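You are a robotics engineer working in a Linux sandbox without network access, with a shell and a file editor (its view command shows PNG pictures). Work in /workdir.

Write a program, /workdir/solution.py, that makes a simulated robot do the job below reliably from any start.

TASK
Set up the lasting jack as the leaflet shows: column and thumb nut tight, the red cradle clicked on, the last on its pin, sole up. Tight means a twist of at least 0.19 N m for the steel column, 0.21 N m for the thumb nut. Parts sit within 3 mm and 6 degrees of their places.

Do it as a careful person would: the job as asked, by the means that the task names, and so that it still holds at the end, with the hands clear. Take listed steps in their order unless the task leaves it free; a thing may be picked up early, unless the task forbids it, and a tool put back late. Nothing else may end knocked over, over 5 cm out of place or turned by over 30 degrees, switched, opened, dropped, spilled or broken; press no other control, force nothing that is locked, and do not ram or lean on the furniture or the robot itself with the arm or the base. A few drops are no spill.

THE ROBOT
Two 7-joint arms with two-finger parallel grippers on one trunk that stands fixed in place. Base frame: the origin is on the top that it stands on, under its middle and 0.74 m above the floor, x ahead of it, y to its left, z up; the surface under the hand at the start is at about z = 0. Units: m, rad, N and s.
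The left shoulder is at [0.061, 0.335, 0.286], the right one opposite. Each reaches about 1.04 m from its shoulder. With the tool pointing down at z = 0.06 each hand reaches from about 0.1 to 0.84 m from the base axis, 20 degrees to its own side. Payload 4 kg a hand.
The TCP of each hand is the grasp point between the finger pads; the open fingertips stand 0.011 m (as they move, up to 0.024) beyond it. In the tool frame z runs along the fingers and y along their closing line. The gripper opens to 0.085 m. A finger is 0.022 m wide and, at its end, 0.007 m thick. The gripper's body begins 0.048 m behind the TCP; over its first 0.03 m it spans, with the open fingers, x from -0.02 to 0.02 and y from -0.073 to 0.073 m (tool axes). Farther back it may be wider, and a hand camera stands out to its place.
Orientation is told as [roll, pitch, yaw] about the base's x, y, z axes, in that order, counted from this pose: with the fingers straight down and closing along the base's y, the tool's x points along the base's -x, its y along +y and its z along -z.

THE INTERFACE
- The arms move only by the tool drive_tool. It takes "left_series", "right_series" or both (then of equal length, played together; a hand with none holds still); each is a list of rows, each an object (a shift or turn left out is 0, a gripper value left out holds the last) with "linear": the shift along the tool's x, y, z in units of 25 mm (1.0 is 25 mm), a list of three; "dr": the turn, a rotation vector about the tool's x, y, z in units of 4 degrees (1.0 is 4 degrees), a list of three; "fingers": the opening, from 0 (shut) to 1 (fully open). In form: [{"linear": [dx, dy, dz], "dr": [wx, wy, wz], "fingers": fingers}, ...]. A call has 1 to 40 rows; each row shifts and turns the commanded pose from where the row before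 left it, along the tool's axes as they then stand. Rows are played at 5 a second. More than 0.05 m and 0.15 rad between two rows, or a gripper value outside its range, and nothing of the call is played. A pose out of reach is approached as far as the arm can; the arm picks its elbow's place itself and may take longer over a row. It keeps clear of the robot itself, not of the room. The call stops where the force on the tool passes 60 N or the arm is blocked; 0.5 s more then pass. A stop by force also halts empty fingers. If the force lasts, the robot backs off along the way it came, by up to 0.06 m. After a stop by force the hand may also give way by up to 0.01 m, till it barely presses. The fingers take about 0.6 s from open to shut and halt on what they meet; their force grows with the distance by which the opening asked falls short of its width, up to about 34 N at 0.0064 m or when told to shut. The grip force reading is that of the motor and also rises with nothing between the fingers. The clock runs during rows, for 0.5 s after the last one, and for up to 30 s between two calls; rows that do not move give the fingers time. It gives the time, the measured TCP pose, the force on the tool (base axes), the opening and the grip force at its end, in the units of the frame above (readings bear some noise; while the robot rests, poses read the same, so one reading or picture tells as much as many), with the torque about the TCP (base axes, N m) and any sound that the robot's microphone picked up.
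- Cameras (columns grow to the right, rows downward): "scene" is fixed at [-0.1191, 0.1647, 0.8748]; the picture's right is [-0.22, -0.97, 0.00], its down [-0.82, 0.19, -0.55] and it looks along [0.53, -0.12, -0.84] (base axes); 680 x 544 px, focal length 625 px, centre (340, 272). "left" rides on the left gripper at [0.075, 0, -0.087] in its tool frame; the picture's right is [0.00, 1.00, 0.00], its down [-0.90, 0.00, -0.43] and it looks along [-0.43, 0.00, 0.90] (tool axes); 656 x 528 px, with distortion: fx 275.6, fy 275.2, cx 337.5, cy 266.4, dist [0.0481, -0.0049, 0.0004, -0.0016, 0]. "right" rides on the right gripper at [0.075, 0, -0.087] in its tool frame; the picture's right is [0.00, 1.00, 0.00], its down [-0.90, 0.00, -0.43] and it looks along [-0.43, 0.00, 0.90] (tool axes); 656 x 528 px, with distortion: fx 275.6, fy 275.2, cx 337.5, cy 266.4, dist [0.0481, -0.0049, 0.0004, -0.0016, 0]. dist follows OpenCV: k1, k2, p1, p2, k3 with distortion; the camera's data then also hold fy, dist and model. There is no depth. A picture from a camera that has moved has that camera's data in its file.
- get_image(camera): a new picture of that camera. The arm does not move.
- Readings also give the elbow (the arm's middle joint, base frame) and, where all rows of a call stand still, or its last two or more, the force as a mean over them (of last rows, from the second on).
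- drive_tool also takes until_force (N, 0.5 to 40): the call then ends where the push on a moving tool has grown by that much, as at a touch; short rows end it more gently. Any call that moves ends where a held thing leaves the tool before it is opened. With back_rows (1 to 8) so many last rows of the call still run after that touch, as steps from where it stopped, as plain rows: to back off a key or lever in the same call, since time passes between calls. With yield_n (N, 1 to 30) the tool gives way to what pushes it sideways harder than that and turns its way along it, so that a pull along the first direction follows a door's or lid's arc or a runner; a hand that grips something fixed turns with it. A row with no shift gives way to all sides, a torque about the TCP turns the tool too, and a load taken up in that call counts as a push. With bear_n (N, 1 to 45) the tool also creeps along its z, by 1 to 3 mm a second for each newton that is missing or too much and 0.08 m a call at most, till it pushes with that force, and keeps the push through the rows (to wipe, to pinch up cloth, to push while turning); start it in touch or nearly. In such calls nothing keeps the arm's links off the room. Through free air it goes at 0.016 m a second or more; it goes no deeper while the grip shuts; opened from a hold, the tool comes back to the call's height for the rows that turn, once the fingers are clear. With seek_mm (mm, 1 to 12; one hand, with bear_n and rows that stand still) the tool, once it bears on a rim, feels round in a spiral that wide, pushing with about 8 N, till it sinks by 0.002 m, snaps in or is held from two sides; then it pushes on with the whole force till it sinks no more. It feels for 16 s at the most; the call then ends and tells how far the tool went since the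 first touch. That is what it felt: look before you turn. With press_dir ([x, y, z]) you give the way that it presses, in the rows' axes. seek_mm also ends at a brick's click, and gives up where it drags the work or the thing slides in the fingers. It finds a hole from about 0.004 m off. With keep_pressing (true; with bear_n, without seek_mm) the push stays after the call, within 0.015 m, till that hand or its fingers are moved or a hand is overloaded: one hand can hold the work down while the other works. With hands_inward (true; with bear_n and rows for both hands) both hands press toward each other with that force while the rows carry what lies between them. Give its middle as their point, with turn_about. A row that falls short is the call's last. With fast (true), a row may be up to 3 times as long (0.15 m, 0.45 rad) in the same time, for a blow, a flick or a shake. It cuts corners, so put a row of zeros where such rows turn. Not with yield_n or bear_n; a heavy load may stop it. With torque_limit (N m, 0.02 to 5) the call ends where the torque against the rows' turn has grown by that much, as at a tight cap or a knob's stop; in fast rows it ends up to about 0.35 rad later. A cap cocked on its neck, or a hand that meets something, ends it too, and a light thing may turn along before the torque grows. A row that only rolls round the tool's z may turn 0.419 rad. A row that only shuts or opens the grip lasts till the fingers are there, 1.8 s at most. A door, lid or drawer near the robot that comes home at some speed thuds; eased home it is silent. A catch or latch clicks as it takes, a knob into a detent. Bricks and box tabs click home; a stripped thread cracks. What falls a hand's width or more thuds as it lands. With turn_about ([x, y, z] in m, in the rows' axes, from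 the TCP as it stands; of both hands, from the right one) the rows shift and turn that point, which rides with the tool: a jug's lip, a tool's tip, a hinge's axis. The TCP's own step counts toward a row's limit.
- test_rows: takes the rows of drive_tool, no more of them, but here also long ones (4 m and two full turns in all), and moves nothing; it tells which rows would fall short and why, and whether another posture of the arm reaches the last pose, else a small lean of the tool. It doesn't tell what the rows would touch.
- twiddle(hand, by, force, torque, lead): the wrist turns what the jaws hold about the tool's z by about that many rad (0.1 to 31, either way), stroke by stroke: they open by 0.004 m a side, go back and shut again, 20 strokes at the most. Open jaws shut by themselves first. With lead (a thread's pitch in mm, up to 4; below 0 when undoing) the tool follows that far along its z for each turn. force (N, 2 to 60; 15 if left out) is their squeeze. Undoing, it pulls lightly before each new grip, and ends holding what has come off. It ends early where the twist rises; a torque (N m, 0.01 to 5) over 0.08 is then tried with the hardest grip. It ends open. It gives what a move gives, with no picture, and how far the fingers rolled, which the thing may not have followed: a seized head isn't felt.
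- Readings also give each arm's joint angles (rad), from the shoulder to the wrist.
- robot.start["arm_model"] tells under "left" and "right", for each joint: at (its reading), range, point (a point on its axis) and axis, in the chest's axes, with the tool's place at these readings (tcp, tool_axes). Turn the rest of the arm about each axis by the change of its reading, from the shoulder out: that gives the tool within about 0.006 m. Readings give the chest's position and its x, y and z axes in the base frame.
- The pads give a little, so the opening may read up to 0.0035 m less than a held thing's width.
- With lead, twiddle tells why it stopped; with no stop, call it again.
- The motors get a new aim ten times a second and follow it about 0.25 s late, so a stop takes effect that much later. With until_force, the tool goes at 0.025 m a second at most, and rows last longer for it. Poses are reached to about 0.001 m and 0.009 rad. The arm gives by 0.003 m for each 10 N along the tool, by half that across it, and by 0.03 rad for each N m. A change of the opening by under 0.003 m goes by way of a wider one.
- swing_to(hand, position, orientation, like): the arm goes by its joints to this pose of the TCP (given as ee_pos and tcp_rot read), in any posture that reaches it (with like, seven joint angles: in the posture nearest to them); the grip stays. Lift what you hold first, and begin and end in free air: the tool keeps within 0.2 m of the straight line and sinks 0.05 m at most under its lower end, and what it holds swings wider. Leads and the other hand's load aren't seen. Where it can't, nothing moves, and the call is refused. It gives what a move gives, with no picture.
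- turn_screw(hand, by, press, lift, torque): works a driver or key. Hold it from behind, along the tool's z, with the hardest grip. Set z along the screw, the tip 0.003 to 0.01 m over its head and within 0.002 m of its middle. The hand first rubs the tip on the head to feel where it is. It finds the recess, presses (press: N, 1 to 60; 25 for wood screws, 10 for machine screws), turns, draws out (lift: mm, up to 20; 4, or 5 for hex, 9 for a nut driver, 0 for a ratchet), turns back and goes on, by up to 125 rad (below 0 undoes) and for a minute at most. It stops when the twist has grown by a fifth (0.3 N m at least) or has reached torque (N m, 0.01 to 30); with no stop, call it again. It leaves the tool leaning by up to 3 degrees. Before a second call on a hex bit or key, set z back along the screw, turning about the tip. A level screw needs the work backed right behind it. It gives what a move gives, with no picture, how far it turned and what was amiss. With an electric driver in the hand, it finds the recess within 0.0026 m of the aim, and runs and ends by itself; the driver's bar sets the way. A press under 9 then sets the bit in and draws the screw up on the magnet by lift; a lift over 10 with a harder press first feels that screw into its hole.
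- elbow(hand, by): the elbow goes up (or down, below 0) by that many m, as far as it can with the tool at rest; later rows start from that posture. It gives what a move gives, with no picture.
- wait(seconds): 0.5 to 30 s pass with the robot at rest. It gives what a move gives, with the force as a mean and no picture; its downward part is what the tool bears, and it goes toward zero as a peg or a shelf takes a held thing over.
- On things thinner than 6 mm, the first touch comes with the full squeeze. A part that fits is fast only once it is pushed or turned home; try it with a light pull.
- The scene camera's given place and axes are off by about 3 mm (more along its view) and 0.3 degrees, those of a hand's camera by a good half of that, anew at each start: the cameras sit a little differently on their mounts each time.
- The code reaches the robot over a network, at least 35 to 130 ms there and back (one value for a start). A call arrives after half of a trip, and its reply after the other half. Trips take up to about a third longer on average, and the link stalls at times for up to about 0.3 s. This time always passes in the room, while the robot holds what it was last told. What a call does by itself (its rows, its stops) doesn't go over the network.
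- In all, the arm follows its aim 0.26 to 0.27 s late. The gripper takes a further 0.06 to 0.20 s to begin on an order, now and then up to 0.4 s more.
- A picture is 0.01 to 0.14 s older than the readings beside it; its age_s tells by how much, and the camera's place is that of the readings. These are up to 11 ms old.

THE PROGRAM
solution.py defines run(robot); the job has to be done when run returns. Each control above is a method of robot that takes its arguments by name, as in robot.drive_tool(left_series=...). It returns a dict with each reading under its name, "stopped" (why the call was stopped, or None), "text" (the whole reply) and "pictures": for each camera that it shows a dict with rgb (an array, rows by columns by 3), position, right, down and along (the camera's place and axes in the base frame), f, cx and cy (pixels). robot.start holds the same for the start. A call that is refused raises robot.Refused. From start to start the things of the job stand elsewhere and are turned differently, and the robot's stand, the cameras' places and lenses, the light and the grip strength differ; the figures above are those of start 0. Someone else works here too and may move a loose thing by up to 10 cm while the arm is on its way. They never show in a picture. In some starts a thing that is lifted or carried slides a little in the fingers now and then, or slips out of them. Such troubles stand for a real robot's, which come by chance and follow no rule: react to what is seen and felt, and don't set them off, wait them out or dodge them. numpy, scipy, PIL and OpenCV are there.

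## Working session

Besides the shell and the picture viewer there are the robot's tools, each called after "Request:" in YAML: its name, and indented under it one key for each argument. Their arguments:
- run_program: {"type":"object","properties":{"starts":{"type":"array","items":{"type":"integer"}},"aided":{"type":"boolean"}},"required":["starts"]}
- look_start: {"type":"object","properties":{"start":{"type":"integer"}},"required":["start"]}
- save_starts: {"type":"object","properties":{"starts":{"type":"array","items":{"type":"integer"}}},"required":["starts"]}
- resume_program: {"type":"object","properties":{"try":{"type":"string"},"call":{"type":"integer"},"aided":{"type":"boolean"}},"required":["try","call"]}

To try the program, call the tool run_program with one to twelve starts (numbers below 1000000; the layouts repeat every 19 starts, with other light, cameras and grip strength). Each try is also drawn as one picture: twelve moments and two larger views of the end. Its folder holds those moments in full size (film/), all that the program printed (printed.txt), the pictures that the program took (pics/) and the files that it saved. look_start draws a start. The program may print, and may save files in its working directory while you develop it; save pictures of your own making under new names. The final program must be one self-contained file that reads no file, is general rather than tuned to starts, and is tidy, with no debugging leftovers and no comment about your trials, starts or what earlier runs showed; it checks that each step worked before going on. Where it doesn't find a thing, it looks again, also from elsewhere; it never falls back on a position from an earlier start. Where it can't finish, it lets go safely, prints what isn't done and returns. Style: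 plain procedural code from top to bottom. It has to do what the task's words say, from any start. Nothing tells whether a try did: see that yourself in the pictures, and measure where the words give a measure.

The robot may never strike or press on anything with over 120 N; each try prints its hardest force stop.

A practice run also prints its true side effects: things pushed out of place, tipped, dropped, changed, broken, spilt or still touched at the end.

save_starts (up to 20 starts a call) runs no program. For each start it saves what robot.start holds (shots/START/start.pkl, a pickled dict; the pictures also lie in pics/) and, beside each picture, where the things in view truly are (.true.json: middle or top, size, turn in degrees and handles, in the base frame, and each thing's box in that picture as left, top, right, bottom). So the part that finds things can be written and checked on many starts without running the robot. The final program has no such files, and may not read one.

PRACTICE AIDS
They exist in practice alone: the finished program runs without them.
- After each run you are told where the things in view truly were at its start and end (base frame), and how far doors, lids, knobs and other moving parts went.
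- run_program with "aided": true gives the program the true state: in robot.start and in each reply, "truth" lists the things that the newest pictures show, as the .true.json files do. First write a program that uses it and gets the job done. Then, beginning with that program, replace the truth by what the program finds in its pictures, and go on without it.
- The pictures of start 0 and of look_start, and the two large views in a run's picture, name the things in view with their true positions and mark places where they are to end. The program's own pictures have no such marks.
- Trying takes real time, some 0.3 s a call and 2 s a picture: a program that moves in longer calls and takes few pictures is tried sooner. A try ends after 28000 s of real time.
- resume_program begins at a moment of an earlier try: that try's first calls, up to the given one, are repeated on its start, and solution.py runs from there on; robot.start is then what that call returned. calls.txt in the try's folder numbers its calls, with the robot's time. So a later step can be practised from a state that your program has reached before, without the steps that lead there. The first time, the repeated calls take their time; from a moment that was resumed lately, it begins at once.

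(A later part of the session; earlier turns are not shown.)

```bash
cd /workdir; cat src/f_job.py
```

```text
# ---------------------------------------------------------------- handling the parts

def go_in(hand, goal, grip):
    """Brings the open fingers round a part, gently."""
    set_fingers(hand, spread_for(grip))
    if not (settle(hand, backed(goal, 0.035), 0.001) and settle(hand, goal, 0.0006)):
        glide(hand, backed(goal, HOVER))
        raise Trouble(f"the fingers met something on their way to the {grip['name']}")


def close_on(hand, grip, T):
    """Shuts the fingers on the part at T and notes how they hold it."""
    set_fingers(hand, 0)
    found = opening(hand)
    if not -0.006 < found - grip["width"] < 0.003 + 0.08 * grip["width"]:
        set_fingers(hand, spread_for(grip))
        glide(hand, backed(tool(hand), HOVER))
        raise Trouble(f"the fingers closed to {found * 1000:.0f} mm, which is not the {grip['name']}")
    # The pads turn and centre the part; only what lies along them stays as it was.
    off = inverse(T @ grip["grasp"]) @ tool(hand)
    along_pads = pose(off[:3, 3] * (1, 0, 1), turn_between(np.eye(4), off) * (0, 1, 0))
    HELD[hand] = dict(grip, grasp=grip["grasp"] @ along_pads)


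def rise(hand, most=0.2):
    """Lifts the hand straight up until it and its load are clear of their neighbours."""
    T, q, balls, packed = tool(hand), joints(hand), obstacles(hand), carried_boxes(hand)
    height = 0.04
    for higher in np.arange(0.04, most, 0.02):
        q = drivable(hand, q, [raised(T, higher)], packed, balls, -1)
        if q is None:
            break
        height = higher
        if arm_gap(hand, q, packed, balls) > 0.022:
            break
    lift(hand, height)


def lift(hand, height):
    """Lifts the held part, but leaves it where it is if it is caught."""
    stopped = glide(hand, raised(tool(hand), height), until_force=14)
    check_hold(hand)
    if stopped:
        name = HELD[hand]["name"]
        let_go(hand)
        lose(name)
        raise Trouble(f"the {name} did not come free")


def pick_up(hand, grip, q):
    """Lifts a part after a last look at it and at its neighbours."""
    name = grip["name"]
    ready(hand)
    travel(hand, q)
    picture = take_picture(hand)
    T, worth = best_fit(name, WHERE[name], [picture])
    shifted = gap(T, WHERE[name]) > 0.004 or apart(T, WHERE[name]) > 0.1
    if worth < (0.5 if shifted else 0.42 if len(SETBACKS) < 3 else 0.3):
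        lose(name)
    else:
        WHERE[name] = T
    review([picture], name)
    if shifted or MISSING:
        raise Trouble(f"the {' and the '.join(MISSING) or name} did not lie as expected")
    try:
        go_in(hand, T @ grip["grasp"], grip)
        close_on(hand, grip, T)
    except Trouble:
        lose(name)
        raise
    del WHERE[name]
    rise(hand)


def check_grasp(hand, others=(), doubt=False):
    """Looks whether the part has slid in the fingers; one camera judges depth poorly, so in doubt two are used."""
    name, axes = HELD[hand]["name"], tool(hand)[:3, :3]
    pictures = [take_picture(hand), *others]
    check_hold(hand)
    before = held_pose(hand)
    spread = (0.005, 0.002, 0.005, 0.08, 0.1, 0.05) if name == "last" else (0.004, 0.0003, 0.004, 0.01, 0.06, 0.01)

    def change(T, picture):
        view = inverse(camera_pose(picture))
        places = [pixels(picture, apply(view @ pose_, MODEL[name]["skin"])) for pose_ in (before, T)]
        return np.linalg.norm(places[0] - places[1], axis=1).mean()

    if not others:
        after, worth = best_fit(name, before, pictures, spread, axes)
        if not doubt and name not in ("slide", "last") and worth > 0.45 and change(after, pictures[0]) < 2.5:
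            return
        pictures += look_at_load(hand)
        park(OTHER[hand])
    fits = [best_fit(name, before, pictures, spread, axes)]
    for swivel in (0.25, -0.25, 0.5, -0.5, 0.8, -0.8, 1.2, -1.2) if fits[0][1] < 0.45 else ():
        turned = tool(hand) @ pose(turn=(0, swivel, 0)) @ inverse(HELD[hand]["grasp"])
        fits.append(best_fit(name, turned, pictures, spread, axes))
    after, worth = max(fits[:1] + [f for f in fits[1:] if f[1] > 0.55],
                       key=lambda f: sum(agreement(name, f[0], [picture]) for picture in pictures))
    if len(pictures) == 1:
        slid = worth > 0.5 and change(after, pictures[0]) > 2.5
    else:
        slid = worth > SURE and (name == "last" or change(after, pictures[0]) > 2.5 or change(after, pictures[1]) > 1.2)
    if slid:
        HELD[hand]["grasp"] = inverse(after) @ tool(hand)


def let_go(hand):
    """Opens the fingers a little and draws the hand back."""
    WHERE[HELD[hand]["name"]] = held_pose(hand)
    set_fingers(hand, spread_for(HELD.pop(hand)))
    glide(hand, backed(tool(hand), HOVER))


def put_down(hand, rest=np.eye(4), useful=lambda T: True):
    """Sets the held part on a free place of the bench, resting in this way if it can."""
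    park(OTHER[hand])
    grip = HELD[hand]
    name, near = grip["name"], tool(hand)[:3, 3]
    others = resting_poses(name) + [lowered(name, held_pose(hand))]
    found = putting(hand, grip, near, rest, useful)
    for drop, other in product((0.0, 0.01, 0.03), others):
        found = found or putting(hand, grip, near, other, spots=20, drop=drop)
    if found is None:
        raise Trouble(f"there is no place to put the {name} down")
    T, q = found
    travel(hand, q)
    check_grasp(hand)
    if settle(hand, raised(T, 0.012) @ grip["grasp"], 0.001):
        glide(hand, raised(T, -0.006) @ grip["grasp"], 0.002, until_force=4)
    check_hold(hand)
    let_go(hand)
    WHERE[name] = pose(WHERE[name][:3, 3] * (1, 1, 0)) @ lowered(name, T)


def meet(giver, takes):
    """Brings the empty hand before the held part, with a free way in to one of these grips; gives that grip."""
    taker, name = OTHER[giver], HELD[giver]["name"]
    for _ in range(3):
        found = meeting(giver, HELD[giver], takes)
        if found is None:
            break
        q_give, q_take, take = found
        travel(giver, q_give)
        if opening(taker) < OPEN - 0.003:
            set_fingers(taker, OPEN)
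        travel(taker, q_take)
        check_grasp(giver, [take_picture(taker)])
        goal, fingers = held_pose(giver) @ take["grasp"], spread_hand(take)
        q = drivable(taker, joints(taker), [backed(goal, 0.035)], fingers, obstacles(taker), -0.001)
        if q is not None and drivable(taker, q, [goal], fingers, obstacles(taker, (name,)), -0.001) is not None:
            return take
        park(taker)
    raise Trouble(f"there is no room to pass the {name} from hand to hand")


def pass_over(giver, takes):
    """Hands the held part to the other hand, which takes it with one of these grips."""
    taker, take = OTHER[giver], meet(giver, takes)
    T = held_pose(giver)
    go_in(taker, T @ take["grasp"], take)
    check_hold(giver)
    close_on(taker, take, T)
    set_fingers(giver, spread_for(HELD.pop(giver)))
    glide(giver, backed(tool(giver), HOVER))
    check_grasp(taker, [take_picture(giver)])
    park(giver)


def nudge(name, hand, q, poses):
    """Pushes a part along the bench with shut fingers and looks where it has come to lie."""
    ready(hand)
    set_fingers(hand, 0)
    travel(hand, q)
    start, end, away = poses
    if settle(hand, start, 0.001):
        glide(hand, end, until_force=6)
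    glide(hand, pose(tool(hand)[:3, 3] - end[:3, 3]) @ away)
    lose(name)
    search(name)


def fetch(name):
    """Gets the part into a hand that can fit it, and tells which."""
    for _ in range(5):
        plan = plan_for(name)
        hand = plan["hand"]
        if "nudge" in plan:
            nudge(name, hand, plan["q"], plan["nudge"])
            continue
        pick_up(hand, plan["grip"], plan["q"])
        if "takes" in plan:
            pass_over(hand, plan["takes"])
            hand = OTHER[hand]
        if "rest" not in plan:
            return hand
        put_down(hand, plan["rest"], plan.get("useful", lambda T: True))
    raise Trouble(f"the {name} could not be brought into a hand the right way")


def free_hands():
    """After a setback: puts down what is still held, and opens and lifts the empty hands."""
    for hand in sorted(HANDS, key=HELD.__contains__):
        check_hold(hand)
        if hand in HELD:
            put_down(hand)
        elif tool(hand)[2, 3] < 0.3:
            set_fingers(hand, max(opening(hand), 0.03))
            goal = raised(tool(hand), max(0.0, 0.2 - tool(hand)[2, 3]))
            if drivable(hand, joints(hand), [goal], carried_boxes(hand), obstacles(hand), 0.002) is not None:
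                glide(hand, goal)


# ---------------------------------------------------------------- fitting the parts

SEATED = 0.0028  # how far above its seat a part may be seen and count as home


def off_seat(name, T):
    """How far a pose is beside and above the part's seat, and by what angle it is turned from it."""
    shift = centre(name, T) - centre(name, seat(name))
    if MODEL[name]["round"]:
        angle = np.arccos(np.clip(T[2, 2], -1, 1))
    else:
        angle = min(apart(T, seat(name) @ turn) for turn in symmetries(name))
    return np.linalg.norm(shift[:2]), shift[2], angle


def started(name, T, height):
    """Whether the part at T is in line with its seat and less than this height above it."""
    beside, above, angle = off_seat(name, T)
    return beside < 0.0025 and -0.004 < above < height and angle < 0.08


def insert(hand, target):
    """Lowers the held part onto its stud or into its hole, as far as it slides."""
    name, planned = HELD[hand]["name"], tool(hand)
    stop = THREAD[name][0] if name in THREAD else 0.0
    # The cradle is pressed home afterwards, and the last sinks the rest of the way by its own weight.
    enough, leeway = {"cradle": (ENTRY[name] - 0.002, 0.001), "last": (0.004, 0.006)}.get(name, (stop + 0.0015, 0.001))

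    def above():
        check_hold(hand)
        return off_seat(name, held_pose(hand))[1]

    for width in (0, 3, 5, 7):
        if name == "last" and (width or SETBACKS):
            confirm("pin", [])  # lifting the last off it may have drawn it out
        check_grasp(hand, doubt=width > 0)
        grasp = HELD[hand]["grasp"]
        if apart(target @ grasp, planned) > 0.25:
            raise Trouble(f"the {name} has turned in the fingers")
        if settle(hand, raised(target, ENTRY[name] + 0.004) @ grasp):
            glide(hand, raised(target, stop - 0.003) @ grasp, 0.003, until_force=4)
        if above() > enough and (width or above() < ENTRY[name] - 0.003):
            drive(hand, [{}] * 10, bear_n=10, seek_mm=max(width, 2), press_dir=(-tool(hand)[2, :3]).tolist())
            check_grasp(hand)
        if above() < enough + leeway:
            return
        lift(hand, max(0.01, ENTRY[name] + 0.025 - above()))
    raise Trouble(f"the {name} did not go onto its place")


def take_in_place(name):
    """Grips a part that already sits on its stud or peg; gives the hand, its pose at the seat and the stroke."""
    for hand, grip in product(HANDS, grips(name, seat(name))[:1]):
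        found = fitting(hand, grip)
        if found:
            target, q, stroke = found
            ready(hand)
            travel(hand, q)
            T = raised(target, off_seat(name, WHERE[name])[1])
            go_in(hand, T @ grip["grasp"], grip)
            close_on(hand, grip, T)
            del WHERE[name]
            return hand, target, stroke
    raise Trouble(f"no hand can reach the {name} on the jack")


def screw_down(hand, target, stroke):
    """Screws the held part home stroke by stroke; tells whether it bore the twist that counts as tight."""
    grip = HELD[hand]
    travel_left, pitch, tight = THREAD[grip["name"]]
    start = pointing(np.r_[target[:2, 3], tool(hand)[2, 3]], -UP, unit(tool(hand)[:3, 1] * (1, 1, 0)))
    lowest = start[2, 3] - min(travel_left, max(0.0, off_seat(grip["name"], held_pose(hand))[1]) + 0.001)
    snug = 0.12  # a twist that the free thread doesn't take

    def twist():
        check_hold(hand)
        return READ[hand + "_ft_torque"][2]

    def reach_back():
        here = tool(hand)
        back = rows_between(here, here @ spin(turn_between(here, start)[2]), turn_step=0.4)
        drive(hand, [{"fingers": spread_for(grip) / OPEN}] + back + [{}] * 2)
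        glide(hand, start)

    def run_down():
        """A quick stroke; tells whether it met resistance."""
        reach_back()
        end = backed(start, -0.0005 - pitch * stroke / (2 * np.pi)) @ spin(stroke)
        rows = [{"fingers": 0}] + rows_between(start, end, turn_step=0.35) + [{}]
        stopped = drive(hand, rows, torque_limit=0.25)["stopped"]
        start[2, 3] = max(lowest, start[2, 3] - pitch * abs(turn_between(start, tool(hand))[2]) / (2 * np.pi))
        return twist() > snug or stopped

    def tighten():
        """A stroke in small steps, from which the hand doesn't spring back; gives the most twist read at rest."""
        reach_back()
        set_fingers(hand, 0)
        most = 0.0
        for _ in range(9):
            if most < tight + 0.12:
                drive(hand, rows_between(start, start @ spin(0.085), turn_step=0.045) + [{}])
                most = max(most, twist())
        return most

    borne = []
    for _ in range(int(1.5 * travel_left / pitch * 2 * np.pi / stroke) + 6):
        if borne and borne[-1] > snug or run_down():
            borne.append(tighten())
            if max(borne) > tight + 0.12 or sum(most > snug for most in borne) > 4:
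                break
    return max(borne, default=0) > tight + 0.05


def press_home(hand):
    """Presses the held cradle down until it clicks; tells whether it did or holds against a light pull."""
    for force in (10, 18, 26):
        if not {"snap", "click"} & set(HEARD):
            drive(hand, [{}] * 6, bear_n=force, press_dir=(-tool(hand)[2, :3]).tolist())
    if {"snap", "click"} & set(HEARD):
        return True
    glide(hand, raised(tool(hand), 0.004), until_force=2.5)
    held = glide(hand, raised(tool(hand), 0.004), 0.001, until_force=2.5)
    return bool(held)


def confirm(name, pictures):
    """Checks in these pictures, and in more if need be, that the part sits at its place."""
    for attempt in range(4):
        # A view from above tells little about the height of the last.
        if attempt or not pictures or name == "last":
            pictures += look_again(centre(name, seat(name)), 0.25, pictures, UP if len(pictures) == 1 else None)
        T, worth = on_its_way(name, pictures)
        if worth > SURE and started(name, T, SEATED):
            return
    if name in DONE:
        DONE.remove(name)
    lose(name)
    raise Trouble(f"the {name} is not seen at its place")


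def fit(name):
    """Does one step of the leaflet and checks it."""
    HEARD.clear()
    for lost in sorted(MISSING, key=lambda other: other != name):
        search(lost)
    fastened = name in THREAD or name == "cradle"
    if not fastened and started(name, WHERE[name], SEATED):
        return
    if fastened and started(name, WHERE[name], ENTRY[name] - 0.001):
        hand, target, stroke = take_in_place(name)
    else:
        hand = fetch(name)
        found = fitting(hand, HELD[hand])
        if found is None:
            raise Trouble(f"the {hand} hand cannot bring the {name} to its place")
        target, q, stroke = found
        travel(hand, q)
        insert(hand, target)
    try:
        fast = screw_down(hand, target, stroke) if name in THREAD else not fastened or press_home(hand)
    finally:
        if hand in HELD:
            let_go(hand)
    WHERE[name] = seat(name)
    set_fingers(hand, OPEN)
    confirm(name, [take_picture(hand)])
    if not fast:
        raise Trouble(f"the {name} is not fast yet")


def assemble():
    """Works through the steps in their order, with fresh attempts where one fails."""
    for _ in range(50):
        name = next((name for name in ORDER if name not in DONE), None)
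        if name is None or len(SETBACKS) > 15:
            return
        try:
            if SETBACKS:
                free_hands()
            fit(name)
            WHERE[name] = seat(name)
            DONE.append(name)
            SETBACKS.clear()
        except (Trouble, ValueError) as trouble:
            print(f"Setback: {trouble}.")
            SETBACKS.append(trouble)


def withdraw():
    """Leaves nothing in the hands and takes both arms away from the work."""
    for step, *arguments in ((free_hands,), (free_hands,), (park, "left"), (park, "right")):
        try:
            if step is park or HELD:
                step(*arguments)
        except Trouble as trouble:
            print(f"While withdrawing: {trouble}.")


def run(robot):
    for state in (READ, MOUNT, ROOM, WHERE, HELD, MISSING, DONE, SETBACKS):
        state.clear()
    LINK["robot"] = robot
    READ.update(robot.start)
    learn_arms(robot.start)
    ROOM["planes"] = np.array([np.r_[UP, 0]])
    try:
        survey()
        assemble()
    except Trouble as trouble:
        print(f"Giving up: {trouble}.")
    withdraw()
    missing = [name for name in ORDER if name not in DONE]
    print(f"Not done: {', '.join(missing)}." if missing else "The jack is set up.")
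```

```bash
cd /workdir; cat src/b_arm.py
```

```text
# ---------------------------------------------------------------- kinematics

PARKED = np.array([0, -0.3, 0, 1.3, 0, 1.1, 0])  # the posture in which an idle arm is out of the way


def learn_arms(start):
    chest = np.array(start["chest position"])
    for hand in HANDS:
        given = start["arm_model"][hand]
        arm = ARM[hand] = dict(at=np.array(given["at"]), range=np.array(given["range"]),
                               points=np.array(given["point"]) + chest, axes=unit(np.array(given["axis"])),
                               tool=pose(given["tcp"] + chest, squared_up(np.transpose(given["tool_axes"]))))
        T, points, axes = forward(hand, np.zeros(7))
        arm.update(signs=np.sign(axes.sum(1)), shoulder=points[1], upright=T[:3, :3],
                   lengths=np.diff([points[1, 2], points[3, 2], points[5, 2], T[2, 3]]))


def forward(hand, q):
    """The tool's pose at these joint angles, and each joint's point and axis."""
    arm = ARM[hand]
    R, shift = np.eye(3), np.zeros(3)
    points, axes = np.zeros((7, 3)), np.zeros((7, 3))
    for i in range(7):
        points[i], axes[i] = R @ arm["points"][i] + shift, R @ arm["axes"][i]
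        R = R @ cv2.Rodrigues(arm["axes"][i] * (q[i] - arm["at"][i]))[0]
        shift = points[i] - R @ arm["points"][i]
    return pose(shift, R) @ arm["tool"], points, axes


def follow(hand, q, goal):
    """The posture that the arm takes when it is driven from q to a pose close by."""
    for _ in range(3):
        T, points, axes = forward(hand, q)
        error = np.r_[goal[:3, 3] - T[:3, 3], cv2.Rodrigues(goal[:3, :3] @ T[:3, :3].T)[0].ravel()]
        J = np.r_[np.cross(axes, T[:3, 3] - points).T, axes.T]
        q = q + J.T @ np.linalg.solve(J @ J.T + 1e-5 * np.eye(6), error)
    return q


def within_range(hand, q, spare=0.06):
    low, high = ARM[hand]["range"].T
    return bool(np.all(q > low + spare) and np.all(q < high - spare) and q[3] > 0.3)


def zyz(R, sign):
    return [np.arctan2(sign * R[1, 2], sign * R[0, 2]), sign * np.arccos(np.clip(R[2, 2], -1, 1)),
            np.arctan2(sign * R[2, 1], -sign * R[2, 0])]


def postures(hand, goal, swivels=(0.0, 0.3, -0.3, 0.65, -0.65)):
    """Yields elbow-up postures that reach the pose, the most natural first."""
    arm = ARM[hand]
    upper, fore, reach = arm["lengths"]
    wrist = goal[:3, 3] - reach * goal[:3, 2] - arm["shoulder"]
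    span = np.linalg.norm(wrist)
    if not 0.25 < span < upper + fore - 0.008:
        return
    way = wrist / span
    along = (upper ** 2 - fore ** 2 + span ** 2) / (2 * span)
    top = unit(UP - way * way[2]) * np.sqrt(upper ** 2 - along ** 2)
    for swivel in swivels:
        elbow = along * way + top * np.cos(swivel) + np.cross(way, top) * np.sin(swivel) * SIDE[hand]
        z, f = elbow / upper, (wrist - elbow) / fore
        y = unit(np.cross(z, f))
        shoulder = min((zyz(np.column_stack([np.cross(y, z), y, z]), s) for s in (1, -1)), key=lambda a: abs(a[2]))
        rest = np.array([np.cross(y, f), y, f]) @ goal[:3, :3] @ arm["upright"].T
        q = np.r_[shoulder, np.arccos(z @ f), zyz(rest, 1)] * arm["signs"]
        if within_range(hand, q):
            q = follow(hand, q, goal)
            if within_range(hand, q):
                yield q


# ---------------------------------------------------------------- clearance

def fingertip(width):
    """How far the fingertips stand beyond the TCP at this opening."""
    return 0.024 - 0.057 + np.sqrt(0.057 ** 2 - (width / 2 - 0.005) ** 2)


@lru_cache
def hand_boxes(width):
    """The hand as boxes in the tool frame: pose, half sizes and padding of each."""
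    y, z = width / 2, fingertip(width)
    bars = [((y + 0.004, z), (y + 0.004, z - 0.012), 0.011, 0.004, 0.0),
            ((y + 0.0075, z - 0.010), (y + 0.0075, z - 0.042), 0.011, 0.0075, 0.0),
            ((y + 0.004, z - 0.047), (y + 0.032, z - 0.047), 0.018, 0.007, 0.001),
            ((y + 0.026, z - 0.048), (0.062, -0.078), 0.018, 0.007, 0.002),
            ((y + 0.010, z - 0.046), (0.016, -0.084), 0.018, 0.005, 0.001)]
    boxes = []
    for a, b, half_x, thick, padding in bars:
        for side in (1, -1):
            a3, b3 = np.array([0, side * a[0], a[1]]), np.array([0, side * b[0], b[1]])
            along = unit(b3 - a3)
            boxes.append((pointing((a3 + b3) / 2, along, np.array([0, along[2], -along[1]])),
                          (half_x, thick, np.linalg.norm(b3 - a3) / 2), padding))
    return boxes + [(pose(middle), half, padding) for middle, half, padding in [
        ((0, 0, -0.075), (0.019, 0.030, 0.026), 0.001), ((0, 0, -0.088), (0.018, 0.066, 0.012), 0.003),
        ((0.021, 0, -0.099), (0.077, 0.018, 0.019), 0.004), ((0.050, 0, -0.150), (0.033, 0.047, 0.014), 0.004),
        ((0, 0, -0.205), (0, 0, 0.090), 0.046)]]


def part_boxes(name, grasp):
    return [(inverse(grasp) @ T, half, 0.0) for T, half in MODEL[name]["boxes"]]


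def pack(boxes):
    return tuple(np.array(column, float) for column in zip(*boxes))


def beads(a, b, radius, step=0.03):
    """A rod as a row of balls (x, y, z, radius)."""
    line = np.linspace(a, b, int(np.linalg.norm(np.subtract(a, b)) / step) + 2)
    return np.c_[line, np.full(len(line), radius)]


def as_balls(points, radius=0.0):
    return np.c_[points, np.full(len(points), radius)]


def stand_balls():
    """The pole with its bracket and the feet of the arms."""
    rods = [beads((0, 0, 0), (0, 0, 0.035), 0.048, 0.01), beads((0, 0, 0.09), (-0.16, 0, 0.72), 0.02, 0.02),
            beads((-0.16, 0, 0.72), (-0.16, 0, 0.85), 0.022), beads((-0.17, 0, 0.88), (-0.11, 0, 0.88), 0.075)]
    rods += [beads((-0.105, y, 0.088), (0.06, y, 0.088), 0.014, 0.01) for y in (-0.017, 0, 0.017)]
    for hand in HANDS:
        x, y, z = ARM[hand]["shoulder"]
        rods += [beads((x, y, 0), (x, y, 0.17), 0.05, 0.02), beads((x, y, 0.2), (x, y, z), 0.062),
                 beads((x - 0.022, y, 0), (x - 0.022, y, 0.1), 0.042, 0.02)]
    return np.vstack(rods)


def limb_balls(points):
    elbow = points[3]
    return np.vstack([beads(0.6 * points[1] + 0.4 * elbow, elbow, 0.06), beads(elbow, points[5], 0.055)])


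def hand_balls(T, width):
    balls = []
    for box, half, padding in hand_boxes(width):
        grid = np.meshgrid(*[np.linspace(-h, h, int(np.ceil(h / 0.006)) + 1) for h in half])
        balls.append(as_balls(apply(T @ box, np.reshape(grid, (3, -1)).T), padding))
    return np.vstack(balls)


def arm_balls(hand, q, width):
    """A whole arm with its hand, as an obstacle."""
    T, points, _ = forward(hand, q)
    return np.vstack([limb_balls(points), beads(points[1], points[3], 0.06), hand_balls(T, width)])


def standing_things(without=()):
    """The robot's stand and all that is known to be on the bench, as balls."""
    return np.vstack([stand_balls()] + [as_balls(apply(T, MODEL[name]["cloud"]), 0.009 if name == "leaflet" else 0.0005)
                                        for name, T in WHERE.items() if name not in without])


def obstacles(hand, without=(), other_arm=None):
    """Everything that this hand must keep clear of, as balls; the other arm as it stands or as given."""
    other = OTHER[hand]
    balls = [standing_things(without),
             arm_balls(other, joints(other), opening(other)) if other_arm is None else other_arm]
    if other in HELD and HELD[other]["name"] not in without:
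        balls.append(as_balls(apply(held_pose(other), MODEL[HELD[other]["name"]]["cloud"])))
    return np.asfortranarray(np.vstack(balls))


def box_gap(T, packed, balls):
    """The least distance, up to 0.04, between boxes that ride on the pose T and the balls."""
    frames, halves, paddings = packed
    local = T[:3, :3].T @ balls.T[:3] - (T[:3, 3] @ T[:3, :3])[:, None]
    extent = np.einsum("bij,bj->bi", np.abs(frames[:, :3, :3]), halves) + paddings[:, None]
    low, high = (frames[:, :3, 3] - extent).min(0), (frames[:, :3, 3] + extent).max(0)
    near = np.maximum(low[:, None] - local, local - high[:, None]).max(0) - balls[:, 3] < 0.04
    if not near.any():
        return 0.04
    inside = frames[:, :3, :3].transpose(0, 2, 1) @ (local[:, near] - frames[:, :3, 3:])
    beyond = np.abs(inside) - halves[:, :, None]
    distance = np.sqrt((np.maximum(beyond, 0) ** 2).sum(1)) + np.minimum(beyond.max(1), 0)
    return min(0.04, (distance - paddings[:, None] - balls[near, 3]).min())


def lowest_point(T, packed, plane):
    """How far the boxes stay in front of a plane."""
    frames, halves, paddings = packed
    world = T @ frames
    height = world[:, :3, 3] @ plane[:3] + plane[3]
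    return (height - (np.abs(plane[:3] @ world[:, :3, :3]) * halves).sum(1) - paddings).min()


def arm_gap(hand, q, packed, balls):
    """The least distance from the hand or its arm to anything else."""
    T, points, _ = forward(hand, q)
    shoulder = beads(points[1], 0.3 * points[1] + 0.7 * points[3], 0.055)
    least = min(box_gap(T, packed, balls), box_gap(T, packed, shoulder),
                *(lowest_point(T, packed, plane) for plane in ROOM["planes"]))
    for a, b, radius in ((0.6 * points[1] + 0.4 * points[3], points[3], 0.06), (points[3], points[5], 0.055)):
        high = balls[balls[:, 2] + balls[:, 3] > min(a[2], b[2]) - radius - 0.04].T
        offsets = high[:3] - a[:, None]
        offsets -= np.outer(b - a, np.clip((b - a) @ offsets / ((b - a) @ (b - a)), 0, 1))
        distance = np.sqrt((offsets ** 2).sum(0)) - high[3]
        ends = ROOM["planes"] @ np.array([[*a, 1], [*b, 1]]).T
        least = min(least, distance.min(initial=1) - radius, ends.min() - radius)
    return least


def carried_boxes(hand):
    load = part_boxes(HELD[hand]["name"], HELD[hand]["grasp"]) if hand in HELD else []
    return pack(hand_boxes(opening(hand)) + load)


def between(A, B, step, turn_step):
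    """Evenly spaced poses after A, up to and with B."""
    turn = turn_between(A, B)
    n = int(max(1, np.ceil(gap(A, B) / step), np.ceil(np.linalg.norm(turn) / turn_step)))
    return [pose(A[:3, 3] + (B[:3, 3] - A[:3, 3]) * s, (A @ pose(turn=turn * s))[:3, :3])
            for s in np.arange(1, n + 1) / n]


def drivable(hand, q, goals, packed, balls, margin):
    """The posture after straight moves through the goals, or None if they can't be made."""
    for goal in goals:
        for T in between(forward(hand, q)[0], goal, 0.02, 0.2):
            q = follow(hand, q, T)
            if not within_range(hand, q, 0.03) or gap(forward(hand, q)[0], T) > 0.002:
                return None
            if arm_gap(hand, q, packed, balls) < margin:
                return None
    return q


def sweep(a, b):
    """About how far the hand moves between two postures."""
    return np.abs(b - a) @ (0.5, 0.6, 0.4, 0.5, 0.25, 0.3, 0.12)


def route(hand, start, goal, packed, balls):
    """Postures that lead from start to goal with room to spare, or None."""
    ends = [(forward(hand, q)[0], arm_gap(hand, q, packed, balls) - 0.002) for q in (start, goal)]

    def roomy(q):
        T = forward(hand, q)[0]
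        return arm_gap(hand, q, packed, balls) >= min([0.02] + [room + 0.12 * gap(T, end) for end, room in ends])

    def free(a, b):
        n = int(sweep(a, b) / 0.025) + 2
        return all(roomy(a + (b - a) * i / n) for i in sorted(range(1, n + 1), key=lambda i: i % 4))

    def over(q, height):
        T = forward(hand, q)[0]
        for _ in range(int(max(0, height - T[2, 3]) / 0.02)):
            T = raised(T, 0.02)
            higher = follow(hand, q, T)
            if not within_range(hand, higher):
                break
            q = higher
        return q

    def straightened(path):
        k = next((k for k in range(len(path) - 1, 1, -1) if free(path[0], path[k])), 1)
        return [path[k]] + (straightened(path[k:]) if k < len(path) - 1 else [])

    if free(start, goal):
        return [goal]
    for height in (0.13, 0.2, 0.28, 0.38):
        a, b = over(start, height), over(goal, height)
        if free(a, b) and free(start, a) and free(goal, b):
            return [a, b, goal]
    # Failing that, paths branch out at random from both ends until two of them can be joined.
    trees = [[[q]] + [[q, up] for up in (over(q, 0.2), over(q, 0.3)) if free(q, up)] for q in (start, goal)]
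    for attempt in range(3000):
        growing, others = trees[attempt % 2], trees[1 - attempt % 2]
        aim = (start + goal + PARKED) / 3 + RANDOM.normal(size=7) * (0.9, 0.5, 0.5, 0.5, 0.7, 0.6, 1.5)
        path = min(growing, key=lambda p: sweep(p[-1], aim))
        q = path[-1] + (aim - path[-1]) * min(1, RANDOM.uniform(0.03, 0.3) / sweep(path[-1], aim))
        place = forward(hand, q)[0][:3, 3]
        if within_range(hand, q) and (hand not in HELD or on_bench(place) and place[2] < 0.5) and free(path[-1], q):
            growing.append(path + [q])
            partner = min(others, key=lambda p: sweep(p[-1], q))
            if free(q, partner[-1]):
                return straightened((path + [q] + partner[::-1])[::-1 if attempt % 2 else 1])
    return None


# ---------------------------------------------------------------- moving

def call(control, **arguments):
    try:
        reply = getattr(LINK["robot"], control)(**arguments)
    except LINK["robot"].Refused as refusal:
        raise Trouble(f"{control} was refused: {refusal}") from refusal
    READ.update(reply)
    HEARD.extend(reply["heard"].split(", ") if reply.get("heard") else [])
    return reply


def tool(hand):
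    return pose(READ[hand + "_ee_pos"], Rotation.from_euler("xyz", READ[hand + "_tcp_rot"]).as_matrix()) @ DOWN


def joints(hand):
    return np.array(READ[hand + "_joint angles"])


def opening(hand):
    return float(np.clip(READ[hand + "_grip_width"], 0, OPEN))


def held_pose(hand):
    return tool(hand) @ inverse(HELD[hand]["grasp"])


def rows_between(A, B, step=0.03, turn_step=0.13):
    rows = []
    for T in between(A, B, step, turn_step):
        rows.append({"linear": (apply(inverse(A), T[:3, 3]) / 0.025).tolist(),
                     "dr": (turn_between(A, T) / np.radians(4)).tolist()})
        A = T
    return rows


def drive(hand, rows, **options):
    return call("drive_tool", **{hand + "_series": rows}, **options)


def glide(hand, goal, step=0.02, **options):
    """A straight move; tells why it stopped short, if it did."""
    return drive(hand, rows_between(tool(hand), goal, max(step, gap(tool(hand), goal) / 36)) + [{}] * 3,
                 **options)["stopped"]


def settle(hand, goal, tolerance=0.0004):
    """Brings the tool to the pose as exactly as the arm allows; tells whether nothing was in its way."""
    for _ in range(5):
        stopped = glide(hand, goal, until_force=6)
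        check_hold(hand)
        error = apply(inverse(goal), tool(hand)[:3, 3]) * (1, 1, 0.4)
        if stopped or np.linalg.norm(error) < tolerance and np.linalg.norm(turn_between(tool(hand), goal)) < 0.008:
            break
    return gap(tool(hand), goal) < 0.003


def set_fingers(hand, width):
    drive(hand, [{"fingers": float(np.clip(width / OPEN, 0, 1))}, {}, {}])


def check_hold(hand):
    """Notices a part that has left the fingers."""
    if hand in HELD and opening(hand) < 0.55 * HELD[hand]["width"]:
        name, where = HELD[hand]["name"], held_pose(hand)
        del HELD[hand]
        MISSING[name] = where[:3, 3] * (1, 1, 0)
        raise Trouble(f"the {name} slipped out of the fingers")


def trace(hand, way):
    """Drives the tool through these poses; tells why it stopped short, if it did."""
    rows = [row for A, B in zip([tool(hand)] + way, way) for row in rows_between(A, B, 0.04)] + [{}]
    for first in range(0, len(rows), 40):
        stopped = drive(hand, rows[first:first + 40])["stopped"]
        if stopped:
            return stopped
    return None


def leap(hand, line):
    """Takes the arm through a short line of postures; tells why it stopped short, if it did."""
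    way = [forward(hand, q)[0] for q in line]
    end = way[-1]
    # swing_to may make a detour to a pose in which the tool points level or upward.
    if end[2, 2] < -0.1:
        with suppress(Trouble):
            return call("swing_to", hand=hand, position=end[:3, 3].tolist(), like=line[-1].tolist(),
                        orientation=Rotation.from_matrix((end @ DOWN)[:3, :3]).as_euler("xyz").tolist())["stopped"]
    return trace(hand, way)


def swing(hand, goal):
    """Goes to a posture along the straight line between the joint angles; tells whether the arm kept to it."""
    start = joints(hand)
    hops = int(np.ceil((np.abs(goal - start) / (0.8, 0.6, 0.8, 0.7, 1.0, 0.9, 2.6)).max()))
    for hop in range(hops):
        line = start + np.outer(hop + np.arange(1, 6) / 5, goal - start) / hops
        stopped = leap(hand, line)
        check_hold(hand)
        if stopped:
            raise Trouble(f"the {hand} arm was stopped on its way: {stopped}")
        if sweep(joints(hand), line[-1]) > 0.3:
            return False
    return True


def travel(hand, goal):
    """Takes the arm to a posture, round whatever is in between."""
    end = forward(hand, goal)[0]
    for _ in range(6):
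        stops = route(hand, joints(hand), goal, carried_boxes(hand), obstacles(hand))
        if stops is None:
            break
        if (all(np.abs(q - joints(hand)).max() < 0.04 or swing(hand, q) for q in stops)
                or gap(tool(hand), end) < 0.01 and apart(tool(hand), end) < 0.05):
            return
    raise Trouble(f"there is no free way for the {hand} arm")


def park(hand):
    if np.abs(joints(hand) - PARKED).max() > 0.15:
        travel(hand, PARKED)
```

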